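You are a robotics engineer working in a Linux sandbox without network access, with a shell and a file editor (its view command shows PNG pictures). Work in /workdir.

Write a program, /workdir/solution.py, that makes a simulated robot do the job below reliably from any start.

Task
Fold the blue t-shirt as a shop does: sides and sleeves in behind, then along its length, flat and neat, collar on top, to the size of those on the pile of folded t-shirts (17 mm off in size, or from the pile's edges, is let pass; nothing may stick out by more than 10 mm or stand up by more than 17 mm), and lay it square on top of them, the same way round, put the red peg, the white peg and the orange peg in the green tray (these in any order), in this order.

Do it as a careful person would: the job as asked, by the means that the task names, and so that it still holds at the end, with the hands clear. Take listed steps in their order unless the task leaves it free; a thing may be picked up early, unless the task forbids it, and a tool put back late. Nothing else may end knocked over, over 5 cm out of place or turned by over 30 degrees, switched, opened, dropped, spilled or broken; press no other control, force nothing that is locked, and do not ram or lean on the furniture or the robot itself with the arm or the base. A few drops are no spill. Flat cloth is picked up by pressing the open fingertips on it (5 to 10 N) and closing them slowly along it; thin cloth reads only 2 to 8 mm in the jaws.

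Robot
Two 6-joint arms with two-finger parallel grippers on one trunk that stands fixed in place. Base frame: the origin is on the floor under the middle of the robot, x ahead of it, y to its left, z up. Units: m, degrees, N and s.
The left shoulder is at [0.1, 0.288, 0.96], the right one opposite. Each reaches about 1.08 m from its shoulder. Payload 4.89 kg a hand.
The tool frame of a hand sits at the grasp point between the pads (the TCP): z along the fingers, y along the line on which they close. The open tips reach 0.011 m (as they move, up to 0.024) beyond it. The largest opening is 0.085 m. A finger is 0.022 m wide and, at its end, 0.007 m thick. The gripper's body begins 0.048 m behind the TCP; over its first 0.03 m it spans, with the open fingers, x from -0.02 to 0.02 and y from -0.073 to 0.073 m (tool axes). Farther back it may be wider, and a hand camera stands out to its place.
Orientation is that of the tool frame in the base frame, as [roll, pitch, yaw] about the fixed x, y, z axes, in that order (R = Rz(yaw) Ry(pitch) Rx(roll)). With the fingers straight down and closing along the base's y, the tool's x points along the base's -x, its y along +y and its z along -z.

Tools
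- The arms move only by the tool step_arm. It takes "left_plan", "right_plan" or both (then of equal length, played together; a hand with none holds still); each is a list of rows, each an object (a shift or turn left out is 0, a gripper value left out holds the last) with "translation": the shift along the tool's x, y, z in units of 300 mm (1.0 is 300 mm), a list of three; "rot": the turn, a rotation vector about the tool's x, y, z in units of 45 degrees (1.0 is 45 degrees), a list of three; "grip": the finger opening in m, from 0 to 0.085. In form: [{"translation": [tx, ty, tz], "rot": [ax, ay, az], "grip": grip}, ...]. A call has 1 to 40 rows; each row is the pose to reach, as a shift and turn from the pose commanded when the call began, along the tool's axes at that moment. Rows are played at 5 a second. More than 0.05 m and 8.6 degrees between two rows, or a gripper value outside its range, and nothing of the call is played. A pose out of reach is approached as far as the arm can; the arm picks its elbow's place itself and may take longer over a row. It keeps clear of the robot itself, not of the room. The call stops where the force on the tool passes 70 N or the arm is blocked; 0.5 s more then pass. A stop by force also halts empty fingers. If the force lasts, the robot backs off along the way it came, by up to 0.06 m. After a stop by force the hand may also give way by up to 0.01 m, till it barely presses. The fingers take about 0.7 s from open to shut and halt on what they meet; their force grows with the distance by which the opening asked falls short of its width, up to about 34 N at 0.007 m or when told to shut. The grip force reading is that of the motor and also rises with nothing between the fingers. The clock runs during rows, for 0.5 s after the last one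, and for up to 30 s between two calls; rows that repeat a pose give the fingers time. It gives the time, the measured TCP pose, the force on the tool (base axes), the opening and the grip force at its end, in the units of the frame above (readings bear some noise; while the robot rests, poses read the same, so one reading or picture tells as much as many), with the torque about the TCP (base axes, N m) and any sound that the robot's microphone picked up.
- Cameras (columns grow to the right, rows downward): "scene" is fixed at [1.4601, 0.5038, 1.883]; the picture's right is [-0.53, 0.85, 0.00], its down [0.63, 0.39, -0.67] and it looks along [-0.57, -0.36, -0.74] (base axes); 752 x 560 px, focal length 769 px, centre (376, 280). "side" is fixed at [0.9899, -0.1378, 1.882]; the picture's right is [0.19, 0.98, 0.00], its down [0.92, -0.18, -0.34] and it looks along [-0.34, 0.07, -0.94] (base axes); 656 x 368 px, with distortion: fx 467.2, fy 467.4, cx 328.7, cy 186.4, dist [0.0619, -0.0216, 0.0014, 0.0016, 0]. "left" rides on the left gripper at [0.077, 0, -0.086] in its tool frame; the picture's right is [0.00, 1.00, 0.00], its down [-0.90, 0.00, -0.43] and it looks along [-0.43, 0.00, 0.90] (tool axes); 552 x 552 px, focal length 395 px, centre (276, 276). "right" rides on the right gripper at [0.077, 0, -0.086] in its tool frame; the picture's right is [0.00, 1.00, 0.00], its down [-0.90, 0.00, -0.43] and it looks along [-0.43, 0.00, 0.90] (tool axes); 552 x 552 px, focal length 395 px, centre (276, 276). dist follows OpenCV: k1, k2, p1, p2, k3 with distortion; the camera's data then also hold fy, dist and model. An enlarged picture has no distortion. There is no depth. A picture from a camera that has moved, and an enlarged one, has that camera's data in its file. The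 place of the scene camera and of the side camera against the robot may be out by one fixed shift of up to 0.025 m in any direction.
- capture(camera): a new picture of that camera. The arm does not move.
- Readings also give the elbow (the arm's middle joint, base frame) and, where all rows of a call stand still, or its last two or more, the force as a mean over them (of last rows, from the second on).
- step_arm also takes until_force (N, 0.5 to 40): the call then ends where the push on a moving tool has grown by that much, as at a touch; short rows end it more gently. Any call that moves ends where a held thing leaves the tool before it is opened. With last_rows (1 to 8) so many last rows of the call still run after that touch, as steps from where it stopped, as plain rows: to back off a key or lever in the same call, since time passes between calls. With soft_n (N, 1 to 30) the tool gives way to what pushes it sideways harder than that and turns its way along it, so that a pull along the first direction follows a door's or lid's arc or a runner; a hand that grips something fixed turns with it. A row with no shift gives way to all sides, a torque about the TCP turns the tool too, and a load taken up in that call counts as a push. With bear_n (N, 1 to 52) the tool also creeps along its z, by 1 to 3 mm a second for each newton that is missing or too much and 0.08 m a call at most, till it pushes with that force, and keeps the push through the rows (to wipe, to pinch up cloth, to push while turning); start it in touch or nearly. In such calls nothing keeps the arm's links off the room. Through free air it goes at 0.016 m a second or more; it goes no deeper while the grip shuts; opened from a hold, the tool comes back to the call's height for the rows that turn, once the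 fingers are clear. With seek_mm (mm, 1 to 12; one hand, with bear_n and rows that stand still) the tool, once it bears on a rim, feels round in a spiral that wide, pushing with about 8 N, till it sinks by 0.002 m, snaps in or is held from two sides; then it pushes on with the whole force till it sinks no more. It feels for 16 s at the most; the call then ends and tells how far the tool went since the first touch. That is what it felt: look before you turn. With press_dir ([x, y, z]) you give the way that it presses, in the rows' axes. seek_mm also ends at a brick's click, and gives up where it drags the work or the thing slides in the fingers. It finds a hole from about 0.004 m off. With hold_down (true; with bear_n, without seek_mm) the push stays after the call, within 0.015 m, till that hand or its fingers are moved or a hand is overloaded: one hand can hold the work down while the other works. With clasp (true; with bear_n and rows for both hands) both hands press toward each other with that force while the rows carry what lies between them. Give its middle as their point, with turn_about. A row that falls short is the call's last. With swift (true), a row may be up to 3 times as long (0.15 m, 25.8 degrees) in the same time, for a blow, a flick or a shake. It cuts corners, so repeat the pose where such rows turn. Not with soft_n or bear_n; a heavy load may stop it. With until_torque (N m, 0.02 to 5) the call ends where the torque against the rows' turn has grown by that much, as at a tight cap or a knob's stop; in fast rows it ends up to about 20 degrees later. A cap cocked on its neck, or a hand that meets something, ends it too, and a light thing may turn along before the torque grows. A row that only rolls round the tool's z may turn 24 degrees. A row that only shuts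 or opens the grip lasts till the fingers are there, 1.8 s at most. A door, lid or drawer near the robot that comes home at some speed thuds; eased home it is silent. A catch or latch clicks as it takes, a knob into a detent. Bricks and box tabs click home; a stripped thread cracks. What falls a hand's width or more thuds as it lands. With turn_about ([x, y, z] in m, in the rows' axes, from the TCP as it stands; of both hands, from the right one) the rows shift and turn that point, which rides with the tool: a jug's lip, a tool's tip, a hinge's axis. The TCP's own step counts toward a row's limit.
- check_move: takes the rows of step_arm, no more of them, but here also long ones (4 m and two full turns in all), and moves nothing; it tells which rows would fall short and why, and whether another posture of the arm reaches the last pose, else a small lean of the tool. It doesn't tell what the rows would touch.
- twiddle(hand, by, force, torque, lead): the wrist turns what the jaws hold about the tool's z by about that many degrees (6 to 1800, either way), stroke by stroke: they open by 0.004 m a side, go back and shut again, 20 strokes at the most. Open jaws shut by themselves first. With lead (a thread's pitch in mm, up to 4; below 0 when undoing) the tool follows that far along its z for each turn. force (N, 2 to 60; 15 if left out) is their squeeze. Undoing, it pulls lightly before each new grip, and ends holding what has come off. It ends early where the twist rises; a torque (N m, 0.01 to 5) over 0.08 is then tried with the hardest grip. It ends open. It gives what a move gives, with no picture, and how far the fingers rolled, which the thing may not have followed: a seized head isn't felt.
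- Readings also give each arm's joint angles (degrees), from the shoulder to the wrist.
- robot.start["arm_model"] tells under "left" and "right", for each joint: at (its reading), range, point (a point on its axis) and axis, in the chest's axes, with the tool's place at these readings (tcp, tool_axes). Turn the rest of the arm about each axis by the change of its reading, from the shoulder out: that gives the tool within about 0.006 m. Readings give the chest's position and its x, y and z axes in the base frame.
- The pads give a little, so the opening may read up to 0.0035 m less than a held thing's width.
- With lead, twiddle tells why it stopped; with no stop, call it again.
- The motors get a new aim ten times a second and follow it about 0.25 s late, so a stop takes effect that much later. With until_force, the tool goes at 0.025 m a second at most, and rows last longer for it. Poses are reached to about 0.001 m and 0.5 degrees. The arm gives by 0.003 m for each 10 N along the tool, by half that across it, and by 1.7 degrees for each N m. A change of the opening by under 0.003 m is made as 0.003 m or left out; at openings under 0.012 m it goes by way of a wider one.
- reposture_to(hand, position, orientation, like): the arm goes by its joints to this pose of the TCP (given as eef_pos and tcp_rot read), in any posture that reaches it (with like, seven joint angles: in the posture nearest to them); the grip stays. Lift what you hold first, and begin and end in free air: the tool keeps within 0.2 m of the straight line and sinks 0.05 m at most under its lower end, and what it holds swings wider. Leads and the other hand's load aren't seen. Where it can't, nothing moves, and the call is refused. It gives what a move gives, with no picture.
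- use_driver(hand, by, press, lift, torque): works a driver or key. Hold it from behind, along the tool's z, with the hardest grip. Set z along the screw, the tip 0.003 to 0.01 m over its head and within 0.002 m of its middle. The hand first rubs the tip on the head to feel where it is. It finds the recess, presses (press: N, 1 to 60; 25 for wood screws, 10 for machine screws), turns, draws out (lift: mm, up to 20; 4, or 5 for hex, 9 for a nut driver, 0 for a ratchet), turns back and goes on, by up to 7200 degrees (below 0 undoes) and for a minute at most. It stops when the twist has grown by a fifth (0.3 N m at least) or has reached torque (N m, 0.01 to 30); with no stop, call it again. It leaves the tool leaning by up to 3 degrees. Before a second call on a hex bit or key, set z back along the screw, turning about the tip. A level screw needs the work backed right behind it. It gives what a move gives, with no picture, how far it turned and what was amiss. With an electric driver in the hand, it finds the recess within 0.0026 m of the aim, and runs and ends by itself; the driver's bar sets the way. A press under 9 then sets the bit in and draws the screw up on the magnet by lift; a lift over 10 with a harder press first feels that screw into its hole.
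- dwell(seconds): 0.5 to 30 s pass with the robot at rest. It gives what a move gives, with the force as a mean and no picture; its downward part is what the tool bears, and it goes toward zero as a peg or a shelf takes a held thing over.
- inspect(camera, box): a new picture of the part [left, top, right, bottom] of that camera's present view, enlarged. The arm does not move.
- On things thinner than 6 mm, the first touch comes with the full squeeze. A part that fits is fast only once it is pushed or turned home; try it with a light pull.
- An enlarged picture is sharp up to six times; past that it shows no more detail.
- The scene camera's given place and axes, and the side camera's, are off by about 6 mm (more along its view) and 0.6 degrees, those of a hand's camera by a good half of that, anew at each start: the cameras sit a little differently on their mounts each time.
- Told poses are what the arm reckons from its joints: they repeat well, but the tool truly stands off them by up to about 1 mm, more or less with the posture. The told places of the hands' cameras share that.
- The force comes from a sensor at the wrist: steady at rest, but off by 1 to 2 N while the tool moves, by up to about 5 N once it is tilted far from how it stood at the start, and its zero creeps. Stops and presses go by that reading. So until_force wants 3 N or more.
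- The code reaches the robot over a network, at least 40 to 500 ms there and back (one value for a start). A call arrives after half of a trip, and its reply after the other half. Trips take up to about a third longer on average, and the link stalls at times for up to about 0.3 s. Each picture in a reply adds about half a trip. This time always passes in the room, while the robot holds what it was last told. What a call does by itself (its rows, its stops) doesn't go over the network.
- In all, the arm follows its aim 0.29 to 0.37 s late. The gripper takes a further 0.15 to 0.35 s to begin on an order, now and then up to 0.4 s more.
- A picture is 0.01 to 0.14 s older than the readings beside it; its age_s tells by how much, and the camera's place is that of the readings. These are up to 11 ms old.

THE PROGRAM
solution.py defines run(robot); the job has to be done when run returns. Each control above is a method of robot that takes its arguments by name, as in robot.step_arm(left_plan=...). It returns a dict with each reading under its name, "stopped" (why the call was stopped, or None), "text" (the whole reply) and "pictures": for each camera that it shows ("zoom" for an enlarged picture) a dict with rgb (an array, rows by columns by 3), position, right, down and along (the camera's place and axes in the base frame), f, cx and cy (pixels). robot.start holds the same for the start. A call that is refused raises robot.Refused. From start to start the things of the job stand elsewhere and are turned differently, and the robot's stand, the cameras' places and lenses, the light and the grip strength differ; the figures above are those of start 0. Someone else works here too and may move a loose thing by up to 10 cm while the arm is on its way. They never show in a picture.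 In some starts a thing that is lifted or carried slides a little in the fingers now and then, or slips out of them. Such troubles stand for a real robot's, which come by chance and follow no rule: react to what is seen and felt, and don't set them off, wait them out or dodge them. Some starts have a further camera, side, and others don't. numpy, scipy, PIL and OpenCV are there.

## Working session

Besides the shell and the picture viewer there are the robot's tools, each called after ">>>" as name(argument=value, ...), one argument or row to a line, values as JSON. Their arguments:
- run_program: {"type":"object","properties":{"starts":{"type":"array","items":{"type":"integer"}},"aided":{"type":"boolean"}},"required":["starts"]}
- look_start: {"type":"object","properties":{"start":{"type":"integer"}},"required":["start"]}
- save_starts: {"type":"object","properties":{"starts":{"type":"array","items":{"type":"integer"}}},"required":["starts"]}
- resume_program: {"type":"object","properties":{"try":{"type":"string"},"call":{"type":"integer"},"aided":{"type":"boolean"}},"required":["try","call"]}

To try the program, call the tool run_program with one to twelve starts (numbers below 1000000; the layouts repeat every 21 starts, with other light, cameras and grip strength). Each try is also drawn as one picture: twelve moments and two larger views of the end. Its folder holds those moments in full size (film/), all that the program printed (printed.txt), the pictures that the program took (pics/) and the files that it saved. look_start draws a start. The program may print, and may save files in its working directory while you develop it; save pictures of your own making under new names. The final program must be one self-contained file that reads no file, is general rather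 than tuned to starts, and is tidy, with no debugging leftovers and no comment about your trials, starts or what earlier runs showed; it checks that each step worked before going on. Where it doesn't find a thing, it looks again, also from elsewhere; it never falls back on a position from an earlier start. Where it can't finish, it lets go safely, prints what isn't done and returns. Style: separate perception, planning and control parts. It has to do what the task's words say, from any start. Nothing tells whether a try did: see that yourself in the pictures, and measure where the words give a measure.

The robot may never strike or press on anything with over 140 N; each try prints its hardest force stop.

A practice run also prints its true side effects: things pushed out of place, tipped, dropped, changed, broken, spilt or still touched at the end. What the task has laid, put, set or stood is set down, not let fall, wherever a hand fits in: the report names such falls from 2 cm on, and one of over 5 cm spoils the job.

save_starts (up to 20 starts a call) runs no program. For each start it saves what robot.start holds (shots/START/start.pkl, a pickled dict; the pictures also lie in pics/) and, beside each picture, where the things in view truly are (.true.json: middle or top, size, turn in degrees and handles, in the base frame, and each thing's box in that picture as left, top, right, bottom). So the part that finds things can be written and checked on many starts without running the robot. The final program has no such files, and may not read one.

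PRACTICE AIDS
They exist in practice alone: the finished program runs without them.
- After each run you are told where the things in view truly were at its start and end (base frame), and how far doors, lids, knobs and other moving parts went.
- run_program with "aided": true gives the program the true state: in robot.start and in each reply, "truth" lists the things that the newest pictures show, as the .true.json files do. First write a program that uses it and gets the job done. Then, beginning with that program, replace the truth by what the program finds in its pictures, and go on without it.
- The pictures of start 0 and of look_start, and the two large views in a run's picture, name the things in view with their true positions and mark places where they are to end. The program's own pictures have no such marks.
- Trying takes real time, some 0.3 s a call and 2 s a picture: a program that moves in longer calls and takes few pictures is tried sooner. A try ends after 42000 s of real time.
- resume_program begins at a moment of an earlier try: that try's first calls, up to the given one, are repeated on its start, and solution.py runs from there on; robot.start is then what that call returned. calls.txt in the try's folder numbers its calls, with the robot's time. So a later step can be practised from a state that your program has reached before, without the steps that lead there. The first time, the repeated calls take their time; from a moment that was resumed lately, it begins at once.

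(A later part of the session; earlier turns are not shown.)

```bash
cd /workdir; for f in runs/029*/log.txt; do echo "== $f"; grep -E "PIC .* (strip|front|packet|pile)$|   folded|   near|   line|   cuff|TROUBLE|thin" $f | awk '/PIC/{tag=$4;next} /folded/{print "   " tag, $0; next} {print}' | sed -e 's/folded \[[^]]*\] [0-9.-]* //' | grep -B3 -A7 "strip" | grep -v "^--" | cut -c1-190; done
```

```text
== runs/029_start63/log.txt
== runs/029_start65/log.txt
   line 0.10143044069128776 [0.146 0.435]
   near [-0.098 -0.098 -0.101 -0.103 -0.106] corner [0.154 0.444]
   cuff [0.191 0.17 ]
   strip    [0.181 0.442] out 0.0064 sides [0.094 0.09  0.088 0.09  0.091 0.09  0.086] [-0.088 -0.095 -0.097 -0.096 -0.091 -0.088 -0.089]
   front    [0.179 0.226] out 0.0058 sides [0.083 0.094 0.091 0.089 0.089 0.088 0.088] [-0.089 -0.09  -0.09  -0.091 -0.09  -0.09  -0.091]
   packet    [0.183 0.232] out 0.0055 sides [0.088 0.095 0.093 0.093 0.092 0.091 0.089] [-0.093 -0.092 -0.092 -0.09  -0.09  -0.091 -0.095]
   packet    [0.184 0.235] out 0.0058 sides [0.089 0.096 0.094 0.094 0.092 0.092 0.089] [-0.093 -0.093 -0.092 -0.092 -0.09  -0.091 -0.095]
   packet    [0.186 0.234] out 0.0058 sides [0.089 0.096 0.094 0.094 0.093 0.092 0.089] [-0.093 -0.093 -0.094 -0.092 -0.092 -0.093 -0.094]
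   pile    [0.179 0.22 ] out 0.005 sides [0.09  0.093 0.093 0.091 0.089 0.086 0.085] [-0.093 -0.092 -0.091 -0.088 -0.087 -0.088 -0.089]
== runs/029_start67/log.txt
== runs/029_start69/log.txt
   line 0.10273930381599847 [0.157 0.429]
   near [-0.097 -0.097 -0.1   -0.102 -0.106] corner [0.154 0.432]
   cuff [0.193 0.162]
   strip    [0.183 0.434] out 0.0056 sides [0.089 0.098 0.095 0.092 0.089 0.088 0.092] [-0.093 -0.091 -0.091 -0.091 -0.092 -0.091 -0.088]
   front    [0.178 0.224] out 0.0054 sides [0.092 0.092 0.089 0.089 0.089 0.09  0.093] [-0.084 -0.093 -0.09  -0.088 -0.087 -0.087 -0.088]
   packet    [0.177 0.225] out 0.0053 sides [0.093 0.091 0.089 0.089 0.089 0.09  0.092] [-0.084 -0.092 -0.09  -0.087 -0.086 -0.086 -0.086]
   packet    [0.177 0.224] out 0.0052 sides [0.092 0.091 0.089 0.089 0.089 0.09  0.092] [-0.085 -0.093 -0.091 -0.088 -0.087 -0.087 -0.088]
   pile    [0.185 0.228] out 0.0051 sides [0.097 0.097 0.094 0.091 0.09  0.092 0.093] [-0.092 -0.096 -0.095 -0.091 -0.089 -0.088 -0.089]
== runs/029_start70/log.txt
   line 0.10788654938160525 [0.15  0.415]
   near [-0.088 -0.093 -0.099 -0.102 -0.107] corner [0.15 0.43]
   cuff [0.189 0.152]
   strip    [0.176 0.423] out 0.0044 sides [0.092 0.087 0.081 0.086 0.088 0.089 0.09 ] [-0.087 -0.088 -0.088 -0.088 -0.087 -0.088 -0.089]
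   front    [0.184 0.222] out 0.0059 sides [0.074 0.096 0.095 0.094 0.092 0.089 0.086] [-0.091 -0.092 -0.092 -0.092 -0.093 -0.094 -0.094]
   packet    [0.187 0.225] out 0.0083 sides [0.072 0.097 0.097 0.095 0.093 0.09  0.088] [-0.092 -0.094 -0.094 -0.093 -0.095 -0.096 -0.098]
   packet    [0.188 0.226] out 0.0095 sides [0.073 0.098 0.098 0.096 0.093 0.09  0.088] [-0.092 -0.094 -0.094 -0.094 -0.095 -0.096 -0.098]
   packet TROUBLE Trouble('the t-shirt is not folded neatly to size') ['beside_pile', 'see_folded']
   line 0.09643885167877585 [0.157 0.428]
   near [-0.087 -0.087 -0.088 -0.09  -0.089] corner [0.155 0.421]
   cuff [0.146 0.149]
   strip    [0.178 0.42 ] out 0.0083 sides [0.088 0.09  0.089 0.089 0.089 0.088 0.085] [-0.098 -0.086 -0.086 -0.088 -0.091 -0.091 -0.089]
   front    [0.182 0.236] out 0.0037 sides [0.091 0.092 0.091 0.092 0.091 0.091 0.092] [-0.089 -0.091 -0.092 -0.092 -0.092 -0.091 -0.091]
   packet    [0.183 0.238] out 0.0027 sides [0.089 0.091 0.091 0.091 0.091 0.091 0.091] [-0.091 -0.092 -0.092 -0.092 -0.092 -0.092 -0.092]
   packet    [0.186 0.238] out 0.0031 sides [0.089 0.093 0.093 0.093 0.093 0.091 0.091] [-0.093 -0.091 -0.093 -0.093 -0.093 -0.092 -0.093]
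   pile    [0.185 0.232] out 0.0066 sides [0.093 0.096 0.096 0.093 0.089 0.088 0.083] [-0.099 -0.096 -0.093 -0.092 -0.091 -0.089 -0.089]
== runs/029_start71/log.txt
   line 0.10381765812492022 [0.151 0.422]
   near [-0.103 -0.101 -0.104 -0.104 -0.106] corner [0.158 0.439]
   cuff [0.211 0.14 ]
   strip    [0.179 0.439] out 0.0063 sides [0.091 0.092 0.087 0.087 0.087 0.089 0.091] [-0.089 -0.09  -0.089 -0.09  -0.091 -0.09  -0.087]
   thin pinch {'right': 0.0031}
   front    [0.179 0.223] out 0.0037 sides [0.087 0.089 0.089 0.091 0.089 0.09  0.092] [-0.085 -0.089 -0.089 -0.09  -0.09  -0.089 -0.09 ]
   packet    [0.178 0.226] out 0.0039 sides [0.088 0.088 0.09  0.091 0.089 0.089 0.09 ] [-0.088 -0.09  -0.089 -0.089 -0.089 -0.089 -0.089]
   packet    [0.179 0.228] out 0.004 sides [0.089 0.09  0.09  0.091 0.088 0.088 0.091] [-0.088 -0.09  -0.09  -0.09  -0.089 -0.089 -0.089]
   pile    [0.185 0.236] out 0.0045 sides [0.092 0.094 0.094 0.094 0.089 0.088 0.089] [-0.098 -0.096 -0.094 -0.092 -0.091 -0.092 -0.093]
== runs/029_start73/log.txt
   line 0.10573310240992032 [0.15  0.433]
   near [-0.102 -0.1   -0.103 -0.102 -0.103] corner [0.155 0.428]
   cuff [0.187 0.16 ]
   strip    [0.183 0.427] out 0.006 sides [0.096 0.094 0.09  0.089 0.091 0.092 0.089] [-0.092 -0.095 -0.095 -0.093 -0.092 -0.088 -0.088]
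   front    [0.192 0.228] out 0.004 sides [0.09  0.097 0.096 0.096 0.096 0.095 0.091] [-0.096 -0.097 -0.096 -0.096 -0.095 -0.095 -0.096]
   packet    [0.191 0.225] out 0.0054 sides [0.09  0.098 0.098 0.098 0.096 0.092 0.089] [-0.096 -0.097 -0.097 -0.096 -0.094 -0.094 -0.095]
   packet    [0.191 0.228] out 0.0066 sides [0.089 0.097 0.098 0.097 0.095 0.092 0.09 ] [-0.096 -0.096 -0.096 -0.095 -0.094 -0.095 -0.096]
#220 t440+1.2 3r R5870 | r [ 0.705 -0.17   0.807] [58  0  0] F[0.  0.  0.1] w0.0853 stopped in row 3 (right hand): the held thing left the tool; the commanded pose is now the measured one 
   packet    [0.192 0.229] out 0.006 sides [0.09  0.097 0.098 0.098 0.096 0.092 0.09 ] [-0.096 -0.097 -0.096 -0.095 -0.095 -0.094 -0.096]
   pile    [0.19  0.222] out 0.0076 sides [0.092 0.104 0.102 0.099 0.096 0.093 0.089] [-0.097 -0.097 -0.096 -0.094 -0.091 -0.09  -0.094]
== runs/029_start74/log.txt
   line 0.10240468934756494 [0.153 0.439]
   near [-0.101 -0.101 -0.103 -0.102 -0.102] corner [0.154 0.437]
   cuff [0.204 0.147]
   strip    [0.185 0.434] out 0.0051 sides [0.096 0.094 0.09  0.091 0.093 0.092 0.09 ] [-0.093 -0.096 -0.096 -0.094 -0.091 -0.089 -0.091]
   front    [0.194 0.224] out 0.0016 sides [0.088 0.098 0.097 0.097 0.097 0.097 0.096] [-0.093 -0.094 -0.097 -0.097 -0.098 -0.098 -0.098]
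   packet    [0.195 0.223] out 0.0053 sides [0.092 0.098 0.099 0.098 0.097 0.096 0.095] [-0.093 -0.095 -0.098 -0.098 -0.097 -0.098 -0.097]
   packet    [0.194 0.225] out 0.0052 sides [0.088 0.097 0.098 0.097 0.097 0.095 0.094] [-0.093 -0.094 -0.097 -0.097 -0.097 -0.097 -0.098]
   packet    [0.194 0.224] out 0.0067 sides [0.092 0.097 0.098 0.097 0.097 0.095 0.095] [-0.093 -0.095 -0.097 -0.098 -0.097 -0.098 -0.097]
   pile    [0.192 0.223] out 0.0036 sides [0.096 0.098 0.097 0.096 0.096 0.095 0.095] [-0.097 -0.098 -0.098 -0.096 -0.095 -0.095 -0.094]
== runs/029_start78/log.txt
   line 0.115 [0.155 0.421]
   near [-0.098 -0.099 -0.105 -0.106 -0.11 ] corner [0.155 0.421]
   cuff [0.178 0.153]
   strip    [0.194 0.418] out 0.0113 sides [0.098 0.097 0.096 0.097 0.093 0.091 0.089] [-0.108 -0.098 -0.096 -0.095 -0.098 -0.098 -0.094]
   front    [0.207 0.228] out 0.0039 sides [0.103 0.104 0.103 0.103 0.103 0.103 0.105] [-0.096 -0.104 -0.105 -0.105 -0.104 -0.102 -0.1  ]
   front TROUBLE Trouble('the t-shirt is not folded neatly to size') ['fold_length', 'see_folded']
   line 0.115 [0.148 0.428]
   near [-0.102 -0.101 -0.105 -0.107 -0.109] corner [0.155 0.419]
   cuff [0.197 0.164]
   strip    [0.184 0.418] out 0.0047 sides [0.092 0.092 0.092 0.094 0.094 0.092 0.091] [-0.091 -0.095 -0.094 -0.092 -0.089 -0.095 -0.092]
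   front    [0.201 0.229] out 0.006 sides [0.096 0.099 0.101 0.103 0.102 0.103 0.104] [-0.088 -0.095 -0.099 -0.101 -0.1   -0.099 -0.098]
   front TROUBLE Trouble('the t-shirt is not folded neatly to size') ['fold_length', 'see_folded']
   line 0.1016383311852959 [0.153 0.416]
   near [-0.085 -0.088 -0.091 -0.098 -0.104] corner [0.155 0.429]
   cuff [0.203 0.144]
   strip    [0.18  0.421] out 0.0037 sides [0.089 0.089 0.088 0.09  0.091 0.091 0.092] [-0.091 -0.09  -0.09  -0.088 -0.089 -0.094 -0.093]
   front    [0.183 0.231] out 0.0051 sides [0.076 0.092 0.092 0.092 0.091 0.09  0.09 ] [-0.089 -0.09  -0.09  -0.092 -0.094 -0.096 -0.097]
   packet    [0.188 0.239] out 0.0063 sides [0.076 0.096 0.096 0.095 0.094 0.093 0.092] [-0.093 -0.093 -0.094 -0.094 -0.096 -0.099 -0.1  ]
   packet    [0.19 0.24] out 0.0063 sides [0.076 0.096 0.096 0.096 0.094 0.093 0.092] [-0.092 -0.094 -0.094 -0.095 -0.097 -0.1   -0.101]
#424 t850+1.2 8r R9017 | r [ 0.798 -0.197  0.766] [32  0  0] F[-2.6 -1.2  6.2] w0.0856 stopped in row 4 (right hand): the held thing left the tool; the commanded pose is now the measured one
   packet    [0.189 0.241] out 0.0059 sides [0.076 0.096 0.096 0.096 0.094 0.094 0.092] [-0.092 -0.094 -0.094 -0.095 -0.097 -0.1   -0.101]
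   pile    [0.186 0.232] out 0.0061 sides [0.091 0.099 0.097 0.095 0.093 0.094 0.091] [-0.094 -0.094 -0.092 -0.09  -0.09  -0.091 -0.092]
== runs/029_start79/log.txt
   line 0.10158310829078201 [0.152 0.437]
   near [-0.106 -0.104 -0.107 -0.105 -0.104] corner [0.155 0.437]
   cuff [0.203 0.149]
   strip    [0.184 0.437] out 0.0125 sides [0.101 0.097 0.09  0.088 0.09  0.091 0.092] [-0.093 -0.095 -0.094 -0.093 -0.091 -0.089 -0.084]
   front    [0.201 0.228] out 0.0032 sides [0.097 0.103 0.102 0.1   0.1   0.098 0.096] [-0.095 -0.101 -0.102 -0.102 -0.101 -0.095 -0.094]
   front TROUBLE Trouble('the t-shirt is not folded neatly to size') ['fold_length', 'see_folded']
   line 0.10236856973717018 [0.155 0.432]
   near [-0.1   -0.102 -0.105 -0.109 -0.107] corner [0.152 0.437]
   cuff [0.189 0.126]
   strip    [0.186 0.433] out 0.0061 sides [0.098 0.094 0.091 0.091 0.092 0.093 0.095] [-0.093 -0.094 -0.092 -0.093 -0.094 -0.093 -0.09 ]
   front    [0.188 0.237] out 0.0041 sides [0.095 0.094 0.093 0.094 0.094 0.094 0.095] [-0.094 -0.095 -0.095 -0.093 -0.093 -0.094 -0.095]
   packet    [0.188 0.235] out 0.0036 sides [0.094 0.094 0.094 0.095 0.094 0.093 0.094] [-0.093 -0.095 -0.094 -0.092 -0.092 -0.094 -0.095]
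   packet    [0.187 0.235] out 0.004 sides [0.093 0.093 0.094 0.094 0.094 0.092 0.094] [-0.093 -0.095 -0.094 -0.091 -0.092 -0.094 -0.095]
#396 t736+1.0 3r R8199 | r [ 0.693 -0.199  0.807] [6 0 1] F[ 0.  -0.1  0. ] w0.0848 stopped in row 3 (right hand): the held thing left the tool; the commanded pose is now the measured one 
   packet    [0.187 0.237] out 0.0041 sides [0.094 0.094 0.093 0.094 0.093 0.092 0.093] [-0.094 -0.096 -0.093 -0.092 -0.091 -0.093 -0.094]
   pile    [0.189 0.236] out 0.0047 sides [0.095 0.096 0.094 0.095 0.093 0.092 0.09 ] [-0.097 -0.099 -0.096 -0.094 -0.093 -0.094 -0.094]
== runs/029_start81/log.txt
   line 0.10596427771617364 [0.152 0.426]
   near [-0.092 -0.096 -0.101 -0.105 -0.11 ] corner [0.153 0.429]
   cuff [0.194 0.159]
   strip    [0.176 0.425] out 0.0054 sides [0.09  0.087 0.087 0.087 0.087 0.09  0.087] [-0.087 -0.093 -0.092 -0.089 -0.086 -0.087 -0.09 ]
   front    [0.182 0.224] out 0.0091 sides [0.078 0.096 0.094 0.091 0.089 0.086 0.083] [-0.096 -0.095 -0.092 -0.092 -0.092 -0.092 -0.095]
   packet    [0.181 0.218] out 0.0062 sides [0.09  0.096 0.094 0.092 0.089 0.086 0.084] [-0.095 -0.093 -0.092 -0.09  -0.091 -0.091 -0.093]
   packet    [0.18 0.22] out 0.0071 sides [0.082 0.097 0.095 0.092 0.089 0.086 0.084] [-0.093 -0.093 -0.09  -0.089 -0.09  -0.09  -0.092]
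#196 t390+1.2 3r R5398 | r [ 0.69  -0.173  0.806] [29  0  0] F[-1.2 -0.3  0.6] w0.0853 stopped in row 3 (right hand): the held thing left the tool; the commanded pose is now the measured one
   packet    [0.183 0.218] out 0.0058 sides [0.091 0.097 0.095 0.093 0.09  0.087 0.085] [-0.094 -0.093 -0.092 -0.09  -0.091 -0.092 -0.093]
   pile    [0.185 0.217] out 0.0103 sides [0.103 0.102 0.098 0.094 0.091 0.089 0.086] [-0.095 -0.094 -0.094 -0.09  -0.089 -0.089 -0.089]
   pile TROUBLE Trouble('the t-shirt is not folded neatly to size') ['check_stack', 'check_stack', 'see_folded']
   line 0.10403814373656561 [0.153 0.428]
   near [-0.096 -0.097 -0.099 -0.1   -0.101] corner [0.154 0.432]
   cuff [0.197 0.151]
   strip    [0.181 0.429] out 0.0048 sides [0.091 0.09  0.087 0.089 0.092 0.093 0.089] [-0.091 -0.091 -0.09  -0.09  -0.089 -0.09  -0.091]
   front    [0.194 0.23 ] out 0.0077 sides [0.079 0.104 0.104 0.1   0.097 0.094 0.09 ] [-0.096 -0.097 -0.097 -0.097 -0.097 -0.097 -0.096]
   packet    [0.194 0.224] out 0.009 sides [0.078 0.106 0.105 0.101 0.097 0.093 0.088] [-0.096 -0.097 -0.098 -0.097 -0.097 -0.097 -0.096]
   packet    [0.192 0.226] out 0.01 sides [0.077 0.105 0.104 0.1   0.096 0.092 0.088] [-0.096 -0.096 -0.096 -0.096 -0.096 -0.097 -0.095]
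   packet TROUBLE Trouble('the t-shirt is not folded neatly to size') ['beside_pile', 'see_folded']
   line 0.11381061481780894 [0.155 0.421]
   near [-0.098 -0.104 -0.108 -0.112 -0.121] corner [0.153 0.431]
   packet TROUBLE Trouble('the first side is not folded straight') ['fold_first_side']
== runs/029_start83/log.txt
   line 0.11402088256352007 [0.155 0.421]
   near [-0.106 -0.104 -0.107 -0.109 -0.11 ] corner [0.156 0.428]
   cuff [0.142 0.116]
   strip    [0.183 0.425] out 0.0033 sides [0.091 0.093 0.093 0.094 0.091 0.09  0.088] [-0.092 -0.092 -0.094 -0.092 -0.091 -0.091 -0.09 ]
   front    [0.187 0.209] out 0.0142 sides [0.092 0.094 0.096 0.094 0.094 0.093 0.093] [-0.089 -0.093 -0.093 -0.093 -0.093 -0.093 -0.094]
   front TROUBLE Trouble('the t-shirt is not folded neatly to size') ['fold_length', 'see_folded']
#708 t1360+1.8 1r R11913 | r [ 0.667 -0.603  0.765] [-92   0   0] F[-0.3  0.3  2.9] w0.0124 stopped in row 1 (right hand): the held thing left the tool; the commanded pose is now the measure
```

```bash
cd /workdir; for f in runs/028*/log.txt; do echo "== $f"; grep -E "PIC .* (strip|front|packet|pile)( |$)|   folded|   near|   line|   cuff|TROUBLE|thin" $f | awk '/PIC/{tag=$4;next} /folded/{print "   " tag, $0; next} {print}' | sed -e 's/folded \[[^]]*\] [0-9.-]* //' | grep -v "packet" | cut -c1-190; done; grep -n "def fold_first_side" -A16 dev/src28/f_shirt.py
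```

```text
== runs/028_start42/log.txt
   near [-0.087 -0.087 -0.086 -0.086 -0.086] corner [0.156 0.439]
   cuff [0.218 0.118]
   strip    [0.175 0.439] sides [0.088 0.089 0.087 0.088 0.088 0.087 0.084] [-0.088 -0.094 -0.089 -0.084 -0.082 -0.085 -0.088] [-0.222 -0.217] [0.223 0.216]
   front    [0.176 0.232] sides [0.083 0.089 0.089 0.089 0.089 0.089 0.088] [-0.087 -0.087 -0.088 -0.088 -0.088 -0.088 -0.091] [-0.117 -0.114] [0.117 0.115]
#191 t378+1.1 3r R3238 | r [ 0.747 -0.202  0.805] [52  0  0] F[ 0.4  0.1 -0.1] w0.0851 stopped in row 3 (right hand): the held thing left the tool; the commanded pose is now the measured one
   pile    [0.18  0.228] sides [0.092 0.092 0.091 0.09  0.089 0.087 0.088] [-0.093 -0.093 -0.091 -0.089 -0.088 -0.086 -0.09 ] [-0.116 -0.112] [0.115 0.113]
== runs/028_start43/log.txt
#21 t34+1.9 10r R36 | r [ 0.659 -0.253  0.77 ] [-4  0  0] F[0.1 0.9 0. ] w0.0116 stopped in row 7 (right hand): the held thing left the tool; the commanded pose is now the measured one 
   near [-0.093 -0.091 -0.094 -0.096 -0.094] corner [0.15  0.428]
   cuff [0.201 0.151]
   strip    [0.176 0.428] sides [0.093 0.09  0.087 0.086 0.087 0.089 0.086] [-0.086 -0.094 -0.092 -0.088 -0.087 -0.085 -0.086] [-0.214 -0.215] [0.214 0.214]
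   front    [0.177 0.222] sides [0.086 0.087 0.089 0.09  0.09  0.088 0.088] [-0.088 -0.085 -0.089 -0.09  -0.09  -0.088 -0.088] [-0.113 -0.111] [0.112 0.107]
   pile    [0.182 0.221] sides [0.092 0.094 0.094 0.092 0.09  0.087 0.086] [-0.094 -0.093 -0.09  -0.091 -0.091 -0.089 -0.087] [-0.111 -0.11 ] [0.112 0.109]
== runs/028_start45/log.txt
   near [-0.084 -0.085 -0.086 -0.085 -0.086] corner [0.156 0.431]
   cuff [0.194 0.155]
   strip    [0.178 0.425] sides [0.096 0.09  0.085 0.085 0.088 0.09  0.09 ] [-0.09  -0.09  -0.091 -0.09  -0.089 -0.089 -0.087] [-0.212 -0.213] [0.21  0.214]
   front    [0.189 0.236] sides [0.091 0.099 0.099 0.096 0.094 0.093 0.091] [-0.097 -0.097 -0.095 -0.094 -0.093 -0.093 -0.093] [-0.122 -0.115] [0.12  0.116]
#155 t330+1.2 3r R2891 | r [ 0.749 -0.198  0.806] [29  0  0] F[-0.1  0.  -0.5] w0.0852 stopped in row 3 (right hand): the held thing left the tool; the commanded pose is now the measured one
   pile    [0.187 0.234] sides [0.094 0.099 0.098 0.094 0.092 0.091 0.088] [-0.098 -0.099 -0.096 -0.092 -0.09  -0.089 -0.092] [-0.122 -0.111] [0.119 0.115]
== runs/028_start46/log.txt
   near [-0.099 -0.099 -0.101 -0.1   -0.1  ] corner [0.157 0.436]
   cuff [0.208 0.14 ]
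   strip    [0.174 0.432] sides [0.088 0.088 0.087 0.086 0.086 0.087 0.086] [-0.088 -0.088 -0.087 -0.087 -0.088 -0.087 -0.084] [-0.215 -0.217] [0.219 0.213]
   front    [0.179 0.22 ] sides [0.083 0.091 0.092 0.091 0.089 0.088 0.089] [-0.082 -0.086 -0.1   -0.101 -0.084 -0.086 -0.09 ] [-0.11  -0.109] [0.113 0.109]
#187 t413+1.3 3r R3295 | r [0.709 0.033 0.806] [47  0  0] F[0.5 0.1 0.4] w0.0851 stopped in row 3 (right hand): the held thing left the tool; the commanded pose is now the measured one 
   pile    [0.18  0.225] sides [0.094 0.093 0.09  0.089 0.087 0.089 0.088] [-0.091 -0.086 -0.098 -0.1   -0.085 -0.085 -0.086] [-0.112 -0.112] [0.113 0.113]
== runs/028_start47/log.txt
   near [-0.086 -0.086 -0.089 -0.09  -0.092] corner [0.155 0.443]
   cuff [0.204 0.145]
   strip    [0.168 0.441] sides [0.086 0.084 0.082 0.085 0.084 0.084 0.083] [-0.087 -0.083 -0.084 -0.085 -0.082 -0.083 -0.085] [-0.222 -0.219] [0.225 0.216]
   front    [0.168 0.22 ] sides [0.083 0.083 0.083 0.083 0.084 0.084 0.086] [-0.082 -0.085 -0.086 -0.086 -0.086 -0.084 -0.083] [-0.104 -0.115] [0.11 0.11]
#198 t368+1.1 2r R2482 | r [ 0.699 -0.198  0.767] [38  1  0] F[-1.1 -1.   4.2] w0.0856 stopped in row 2 (right hand): the held thing left the tool; the commanded pose is now the measured one
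   pile    [0.172 0.235] sides [0.087 0.088 0.086 0.085 0.085 0.085 0.085] [-0.086 -0.088 -0.087 -0.087 -0.086 -0.085 -0.083] [-0.119 -0.117] [0.119 0.116]
== runs/028_start51/log.txt
   near [-0.1   -0.095 -0.093 -0.09  -0.09 ] corner [0.157 0.436]
   cuff [0.197 0.159]
   strip    [0.175 0.434] sides [0.092 0.089 0.084 0.087 0.087 0.087 0.084] [-0.092 -0.091 -0.088 -0.085 -0.084 -0.085 -0.088] [-0.214 -0.22 ] [0.223 0.211]
   front    [0.174 0.222] sides [0.088 0.088 0.086 0.087 0.087 0.086 0.085] [-0.088 -0.089 -0.088 -0.086 -0.086 -0.085 -0.087] [-0.113 -0.11 ] [0.112 0.107]
#179 t345+1.1 3r R2894 | r [ 0.7   -0.201  0.805] [55  0  0] F[ 0.6 -0.1 -0.7] w0.0852 stopped in row 3 (right hand): the held thing left the tool; the commanded pose is now the measured one
   pile    [0.18  0.217] sides [0.095 0.094 0.092 0.09  0.088 0.086 0.086] [-0.096 -0.094 -0.09  -0.088 -0.087 -0.086 -0.086] [-0.107 -0.108] [0.109 0.11 ]
#303 t586+1.7 13r R3490 | r [ 0.661 -0.141  0.793] [-26   0   0] F[ 0.1  0.3 -0.1] w0.0108 stopped in row 5 (right hand): the held thing left the tool; the commanded pose is now the measured
#313 t604+2.1 11r R3505 | r [ 0.668 -0.308  0.791] [-57   0   1] F[-0.2 -0.1 -0.6] w0.0115 stopped in row 7 (right hand): the held thing left the tool; the commanded pose is now the measured
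== runs/028_start53/log.txt
   near [-0.085 -0.086 -0.086 -0.085 -0.084] corner [0.157 0.427]
   cuff [0.213 0.128]
   strip    [0.172 0.431] sides [0.09  0.09  0.085 0.084 0.087 0.084 0.082] [-0.089 -0.09  -0.088 -0.087 -0.083 -0.082 -0.084] [-0.214 -0.217] [0.221 0.21 ]
   front    [0.18  0.224] sides [0.085 0.091 0.09  0.09  0.091 0.09  0.091] [-0.088 -0.089 -0.089 -0.091 -0.091 -0.091 -0.09 ] [-0.116 -0.109] [0.112 0.111]
#194 t429+1.4 3r R3784 | r [ 0.75  -0.024  0.805] [37  0  0] F[-0.5  0.6 -0.2] w0.085 stopped in row 3 (right hand): the held thing left the tool; the commanded pose is now the measured one 
   pile    [0.182 0.221] sides [0.094 0.096 0.094 0.09  0.089 0.088 0.085] [-0.097 -0.095 -0.093 -0.09  -0.088 -0.087 -0.087] [-0.108 -0.111] [0.115 0.108]
== runs/028_start54/log.txt
   near [-0.079 -0.082 -0.085 -0.086 -0.089] corner [0.154 0.428]
   cuff [0.196 0.142]
   strip    [0.176 0.428] sides [0.093 0.088 0.085 0.087 0.088 0.087 0.085] [-0.089 -0.091 -0.09  -0.09  -0.088 -0.086 -0.083] [-0.215 -0.212] [0.213 0.215]
   front    [0.18  0.232] sides [0.087 0.09  0.09  0.093 0.092 0.09  0.088] [-0.088 -0.09  -0.09  -0.09  -0.09  -0.09  -0.09 ] [-0.12  -0.112] [0.118 0.114]
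   pile    [0.183 0.236] sides [0.092 0.096 0.094 0.093 0.091 0.089 0.087] [-0.094 -0.096 -0.094 -0.091 -0.089 -0.088 -0.089] [-0.119 -0.117] [0.12  0.116]
#323 t711+2.7 13r R4621 | r [ 0.684 -0.662  0.792] [-60   0   0] F[ 0.7 -0.1  0.3] w0.0108 stopped in row 10 (right hand): the held thing left the tool; the commanded pose is now the measure
== runs/028_start55/log.txt
   near [-0.087 -0.086 -0.088 -0.09  -0.092] corner [0.154 0.437]
   cuff [0.189 0.165]
   strip    [0.176 0.428] sides [0.094 0.088 0.086 0.087 0.087 0.087 0.085] [-0.092 -0.089 -0.089 -0.088 -0.087 -0.086 -0.085] [-0.213 -0.215] [0.209 0.219]
   front    [0.209 0.216] sides [0.091 0.123 0.121 0.115 0.107 0.1   0.093] [-0.115 -0.109 -0.106 -0.1   -0.096 -0.095 -0.093] [-0.104 -0.113] [0.119 0.095]
   front TROUBLE the t-shirt is not folded to size
#448 t830+1.8 13r R6472 | r [ 0.652 -0.556  0.792] [-31   0   0] F[0.9 0.  0.6] w0.0104 stopped in row 6 (right hand): the held thing left the tool; the commanded pose is now the measured on
== runs/028_start56/log.txt
#21 t40+3.2 10r R39 | r [ 0.648 -0.391  0.77 ] [0 0 0] F[-0.3  0.5  0. ] w0.0116 stopped in row 10 (right hand): the held thing left the tool; the commanded pose is now the measured one 
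== runs/028_start59/log.txt
   near [-0.075 -0.079 -0.083 -0.086 -0.092] corner [0.156 0.422]
    TROUBLE the first side is not folded straight
   near [-0.08  -0.087 -0.09  -0.093 -0.099] corner [0.155 0.422]
   cuff [0.181 0.157]
   strip    [0.182 0.417] sides [0.102 0.09  0.084 0.088 0.092 0.091 0.09 ] [-0.093 -0.095 -0.094 -0.092 -0.09  -0.088 -0.087] [-0.212 -0.209] [0.203 0.211]
   front    [0.183 0.24 ] sides [0.091 0.091 0.095 0.093 0.091 0.09  0.09 ] [-0.092 -0.091 -0.092 -0.092 -0.091 -0.091 -0.091] [-0.121 -0.119] [0.12 0.12]
   pile    [0.183 0.238] sides [0.094 0.095 0.094 0.093 0.093 0.087 0.085] [-0.096 -0.095 -0.092 -0.09  -0.088 -0.09  -0.088] [-0.122 -0.116] [0.12  0.117]
#335 t615+1.5 13r R4100 | r [ 0.657 -0.161  0.792] [-30   0   0] F[ 0.8 -0.1 -0.2] w0.0116 stopped in row 6 (right hand): the held thing left the tool; the commanded pose is now the measured
#361 t655+3.2 12r R4134 | l [ 0.658 -0.001  0.77 ] [0 0 0] F[ 2.2 -0.2 -0.7] w0.0124 stopped in row 12 (left hand): the held thing left the tool; the commanded pose is now the measured one 
== runs/028_start61/log.txt
   near [-0.096 -0.095 -0.096 -0.095 -0.097] corner [0.154 0.423]
   cuff [0.152 0.149]
   strip    [0.172 0.434] sides [0.091 0.089 0.084 0.085 0.086 0.084 0.082] [-0.09  -0.088 -0.087 -0.087 -0.085 -0.084 -0.081] [-0.219 -0.216] [0.216 0.218]
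   front    [0.172 0.228] sides [0.087 0.085 0.084 0.085 0.086 0.085 0.087] [-0.087 -0.086 -0.086 -0.086 -0.086 -0.086 -0.087] [-0.111 -0.115] [0.115 0.114]
#178 t335+1.1 3r R2836 | r [ 0.691 -0.199  0.807] [39 -1  0] F[ 0.3  0.3 -0.2] w0.0851 stopped in row 3 (right hand): the held thing left the tool; the commanded pose is now the measured one
   pile    [0.176 0.223] sides [0.094 0.088 0.088 0.087 0.086 0.086 0.085] [-0.093 -0.092 -0.088 -0.086 -0.085 -0.086 -0.086] [-0.114 -0.109] [0.11  0.112]
270:    def fold_first_side(self, cloth):
271-        """Lifts the face-up t-shirt by the far fold line and lays it face down, the flap on top."""
272-        corner = cloth.hem_corner()
273-        holds = cloth.frame.place([[FIRST_FOLD, 0.04], corner - [Cut.HEM[0] - FIRST_FOLD, 0.016]])
274-        self.lay_by_side(cloth, holds, corner[1] - 0.07, 0.33)
275-        self.arms.robot.tag = 'one'  #dev
276-        cloth = self.see(distance=0.52)
277-        if cloth.fit(SPREAD) < 0.5 or not cloth.is_open() or cloth.shows_print():
278-            raise Trouble("the t-shirt did not land flat")
279-        near = cloth.side(-1, np.linspace(0.06, 0.38, 5))
280-        log('   near', near, 'corner', cloth.hem_corner())  #dev
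281-        if np.abs(near + FIRST_FOLD).max() > 0.016:
282-            raise Trouble("the first side is not folded straight")
283-        return cloth
284-
285-    def fold_second_side(self, cloth):
286-        """Turns the far side over by its cuff and its hem corner."""
```

```bash
cd /workdir; sed -n 1,16p dev/src28/f_shirt.py; cat dev/x8.py; grep -h -E "   line" -A14 runs/029_start{67,83,81}/log.txt | grep -E "line|near" | paste - - | cut -c1-150
```

```text
# ---------------------------------------------------------------------------
# The job: the t-shirt
# ---------------------------------------------------------------------------

FOLDED_WIDTH, FOLDED_LENGTH, STRIP_LENGTH = 0.177, 0.225, 0.43
FIRST_FOLD, PACKET_SIZE = 0.092, (0.184, 0.224)
CUFF_HOLD, CUFF_SHORT, CORNER_SHORT = np.array([-0.018, 0.0]), np.array([0.03, -0.018]), np.array([0.032, 0.0])
COLLAR_HOLD, COLLAR_GOAL = 0.042, 0.395
PULL = ((-0.125, 0.075, 10), (-0.05, 0.11, 15), (0.02, 0.09, 20), (0.06, 0.065, 25), (0.1, 0.03, 30))
ROUNDS, SLACK = 14, 0.014


class Handling:
    """The moves that take hold of the t-shirt, carry it and let it go."""

_run = run
_stack = Folding.check_stack
def check_stack(s):
    s.table.send({}); zoom(s.arms, 'on', s.table.pile.origin, z=0.8); true(s.arms, 'folded red t-shirt', 'folded white t-shirt')
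    try: _stack(s)
    finally: oblique(s, 'obl', s.table.pile.origin, 0.8, 'right')
Folding.check_stack = check_stack
_spied = spied
def spied(robot):
    global CUFF_HOLD, COLLAR_PACE, SLACK
    a = _spied(robot)
    try: n = layout(a)
    except KeyError: n = int(abs(robot.start['left_eef_pos'][0]) * 1e4)
    k = [0, 1, 3, 4, 5, 9, 11, 12, 13, 14, 17, 19].index(n) if n in [0, 1, 3, 4, 5, 9, 11, 12, 13, 14, 17, 19] else n
    CUFF_HOLD = np.array([[-0.018, 0], [-0.03, 0.022], [-0.042, 0.04]][k % 3]); COLLAR_PACE = [(STEADY,), (QUICK,)][k // 3 % 2]
    SLACK = 0.02
    log('VARIANT', n, CUFF_HOLD, COLLAR_PACE)
    return a
   line 0.115 [0.154 0.421]	   line 0.115 [0.153 0.419]
   line 0.115 [0.153 0.417]	   line 0.115 [0.154 0.421]
   line 0.115 [0.156 0.422]	   line 0.10896651692956205 [0.15  0.424]
   line 0.11162217521684553 [0.155 0.424]	   line 0.115 [0.155 0.422]
   line 0.115 [0.158 0.419]	   line 0.115 [0.154 0.416]
   line 0.11448793440722568 [0.162 0.427]	   line 0.115 [0.16  0.423]
   line 0.115 [0.157 0.421]	   line 0.115 [0.158 0.419]
   line 0.115 [0.156 0.418]	   line 0.115 [0.157 0.411]
   line 0.11402088256352007 [0.155 0.421]	   line 0.11318685311146313 [0.153 0.421]
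   line 0.10596427771617364 [0.152 0.426]	   line 0.10403814373656561 [0.153 0.428]
   line 0.11381061481780894 [0.155 0.421]	   line 0.115 [0.155 0.419]
   line 0.115 [0.155 0.419]	   line 0.115 [0.154 0.416]
   line 0.115 [0.155 0.419]	   line 0.115 [0.155 0.418]
```

```bash
cd /workdir; cat dev/t_push.py dev/tl.py; grep -E "   push|found (pile|tray)" runs/029_start69/log.txt | tail -24; grep -h -E "   push" runs/029_start{65,70,71,73,74,78,79}/log.txt
```

```text
"""offline test of the push planner with noise"""
exec(open('/workdir/dev/tl.py').read())
def log(*a): pass
def truth(n): return json.load(open(glob.glob(f'/workdir/runs/01[45]_start{n}')[0]+'/all.json'))
def one(arg):
    n,seed=arg; rng=np.random.default_rng(seed*100+n)
    T=truth(n); tx,ty=T['peg dish']['top'][:2]; edge=tx-0.1
    yaw=lambda k:T[k].get('yaw',T[k].get('yaw_deg',0))
    top=Box([tx+0.25,ty+0.3875],90,[0.7,1.325]); tray=Box([tx,ty],90,TRAY_SIZE)
    home=Box(T['folded red t-shirt']['centre'],(yaw('folded red t-shirt')+270)%360,PILE_SIZE)
    if seed>1: home=home.moved(home.origin+rng.uniform(-.02,.02,2),180+rng.uniform(-33,33))
    obs=[tray,Box([edge+0.565,min(ty+0.8+0.15,max(ty+.8,.35),ty+.94)],0,BASKET_SIZE)]+[Box([edge+.07,y],0,PEG_SIZE) for y in (-.39,-.44,-.49) if y>ty+0.11]
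    pile=Box([edge+0.13,max(ty+.075+.295,-.05)-.15],268,PILE_SIZE); out=f'{n:2d} home {home.origin-[tx,ty]} {home.angle:.0f} tx{tx}:'; t0=time.time()
    for slack in np.linspace(0.028,0.042,10):
        off,ask=norm(pile.origin-home.origin),wrap(pile.angle-home.angle)
        if off<slack and abs(ask)<650*slack: return out+f' OK {off:.3f} {ask:.0f} t{time.time()-t0:.0f}'
        r=plan_push(pile,home,slack-.004,obs,top,0.742)
        if not r:
            out+=' none' if out.endswith(('none',')')) else f' none({pile.origin-home.origin}{ask:.0f})'
            if off>0.05: break
            continue
        way,route=r; k=min(1,len(route)/12); e=route[-1]
        out+=f' {way[0][0]}{way[1]}{"f" if way[2] else ""}x{len(route)}'
        pile=e.moved(e.origin+rng.normal(0,.003+.007*k,2),e.angle+rng.normal(0,1+2*k))
    return out+f' FAIL {off:.3f} {ask:.0f} t{time.time()-t0:.0f}'
if __name__=='__main__':
    from multiprocessing import Pool
    for r in Pool(2).imap(one,[(n,s) for s in eval(sys.argv[1]) for n in range(20)]): print(r,flush=True)
import sys,json,time,glob,os
for _f in sorted(glob.glob('/workdir/src/[a-c]*.py')): exec(compile(open(_f).read(),_f,'exec'))
np.set_printoptions(precision=3,suppress=True,linewidth=200)
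def load(f):
    p=json.load(open(f[:-4]+'.json')); p['rgb']=cv2.imread(f)[...,::-1].copy(); return p
def show(plan,lines=(),label='',pts=()):
    o=plan.rgb.astype('f4'); o=np.clip(255*(o/max(1,np.percentile(o.max(-1),90))*0.85)**0.85,0,255).astype('u1')[...,::-1].copy()
    o[~plan.seen]//=2
    for L,c in lines:
        for p in L:
            r,cc=(p-plan.corner)/plan.step; cv2.circle(o,(int(round(cc)),int(round(r))),0,c,-1)
    for p in pts:
        r,cc=(np.array(p[:2])-plan.corner)/plan.step; cv2.drawMarker(o,(int(round(cc)),int(round(r))),(0,0,255),0,7,1)
    o=o[::-1,::-1].copy(); cv2.putText(o,label,(3,13),0,0.42,(0,0,0),3);cv2.putText(o,label,(3,13),0,0.42,(0,255,255),1); return o
def tile(out,ims,cols):
    H=max(i.shape[0] for i in ims);W=max(i.shape[1] for i in ims)
    ims=[cv2.copyMakeBorder(i,0,H-i.shape[0],0,W-i.shape[1],0) for i in ims]
    while len(ims)%cols: ims.append(np.zeros_like(ims[0]))
    cv2.imwrite(out,np.vstack([np.hstack(ims[r:r+cols]) for r in range(0,len(ims),cols)]))
   found pile [ 0.704 -0.195] 268.2
   push None None
   found pile [ 0.704 -0.195] 268.2
   push None None
   found pile [ 0.704 -0.195] 268.2
   push None None
   found pile [ 0.703 -0.196] 267.6
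   push None None
   found pile [ 0.704 -0.196] 267.7
   push None None
   found pile [ 0.704 -0.196] 267.7
   push None None
   found pile [ 0.704 -0.195] 268.2
   push None None
   found pile [ 0.703 -0.196] 267.7
   push ('right', 90, 0) (array([ 0.962, -0.537]), np.float64(185.16268920898438))
   found pile [ 0.947 -0.538] 187.0
   push ('right', 90, 0) (array([ 0.95 , -0.657]), np.float64(164.54576921463013))
   found tray [ 0.678 -0.687] -90.0
   found tray [ 0.678 -0.687] -90.0
   found tray [ 0.679 -0.686] -90.0
   found tray [ 0.677 -0.687] -90.0
   found tray [ 0.677 -0.687] -90.0
   found tray [ 0.676 -0.687] -90.0
   push ('right', 90, 0) (array([ 0.943, -0.316]), np.float64(200.76429748535156))
   push ('right', 90, 0) (array([ 0.961, -0.483]), np.float64(167.5168972015381))
   push ('right', 90, 0) (array([ 0.953, -0.437]), np.float64(175.4356734752655))
   push ('right', 90, 0) (array([ 0.947, -0.595]), np.float64(185.57482147216797))
   push ('right', 90, 0) (array([ 0.918, -0.531]), np.float64(190.6060266494751))
   push ('right', 90, 0) (array([ 0.912, -0.686]), np.float64(163.37133598327637))
   push ('right', 90, 0) (array([ 0.929, -0.333]), np.float64(176.8201675415039))
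   push ('right', 270, 0) (array([ 0.935, -0.283]), np.float64(165.0))
   push ('right', 90, 0) (array([ 0.966, -0.191]), np.float64(206.07408905029297))
   push ('right', 90, 0) (array([ 0.922, -0.532]), np.float64(177.27368927001953))
   push ('right', 90, 0) (array([ 0.915, -0.693]), np.float64(164.0906219482422))
   push ('right', 90, 0) (array([ 0.899, -0.571]), np.float64(152.45755004882812))
   push ('right', 270, 0) (array([ 0.896, -0.556]), np.float64(151.55706024169922))
   push ('right', 90, 0) (array([ 0.906, -0.736]), np.float64(212.81888961791992))
```

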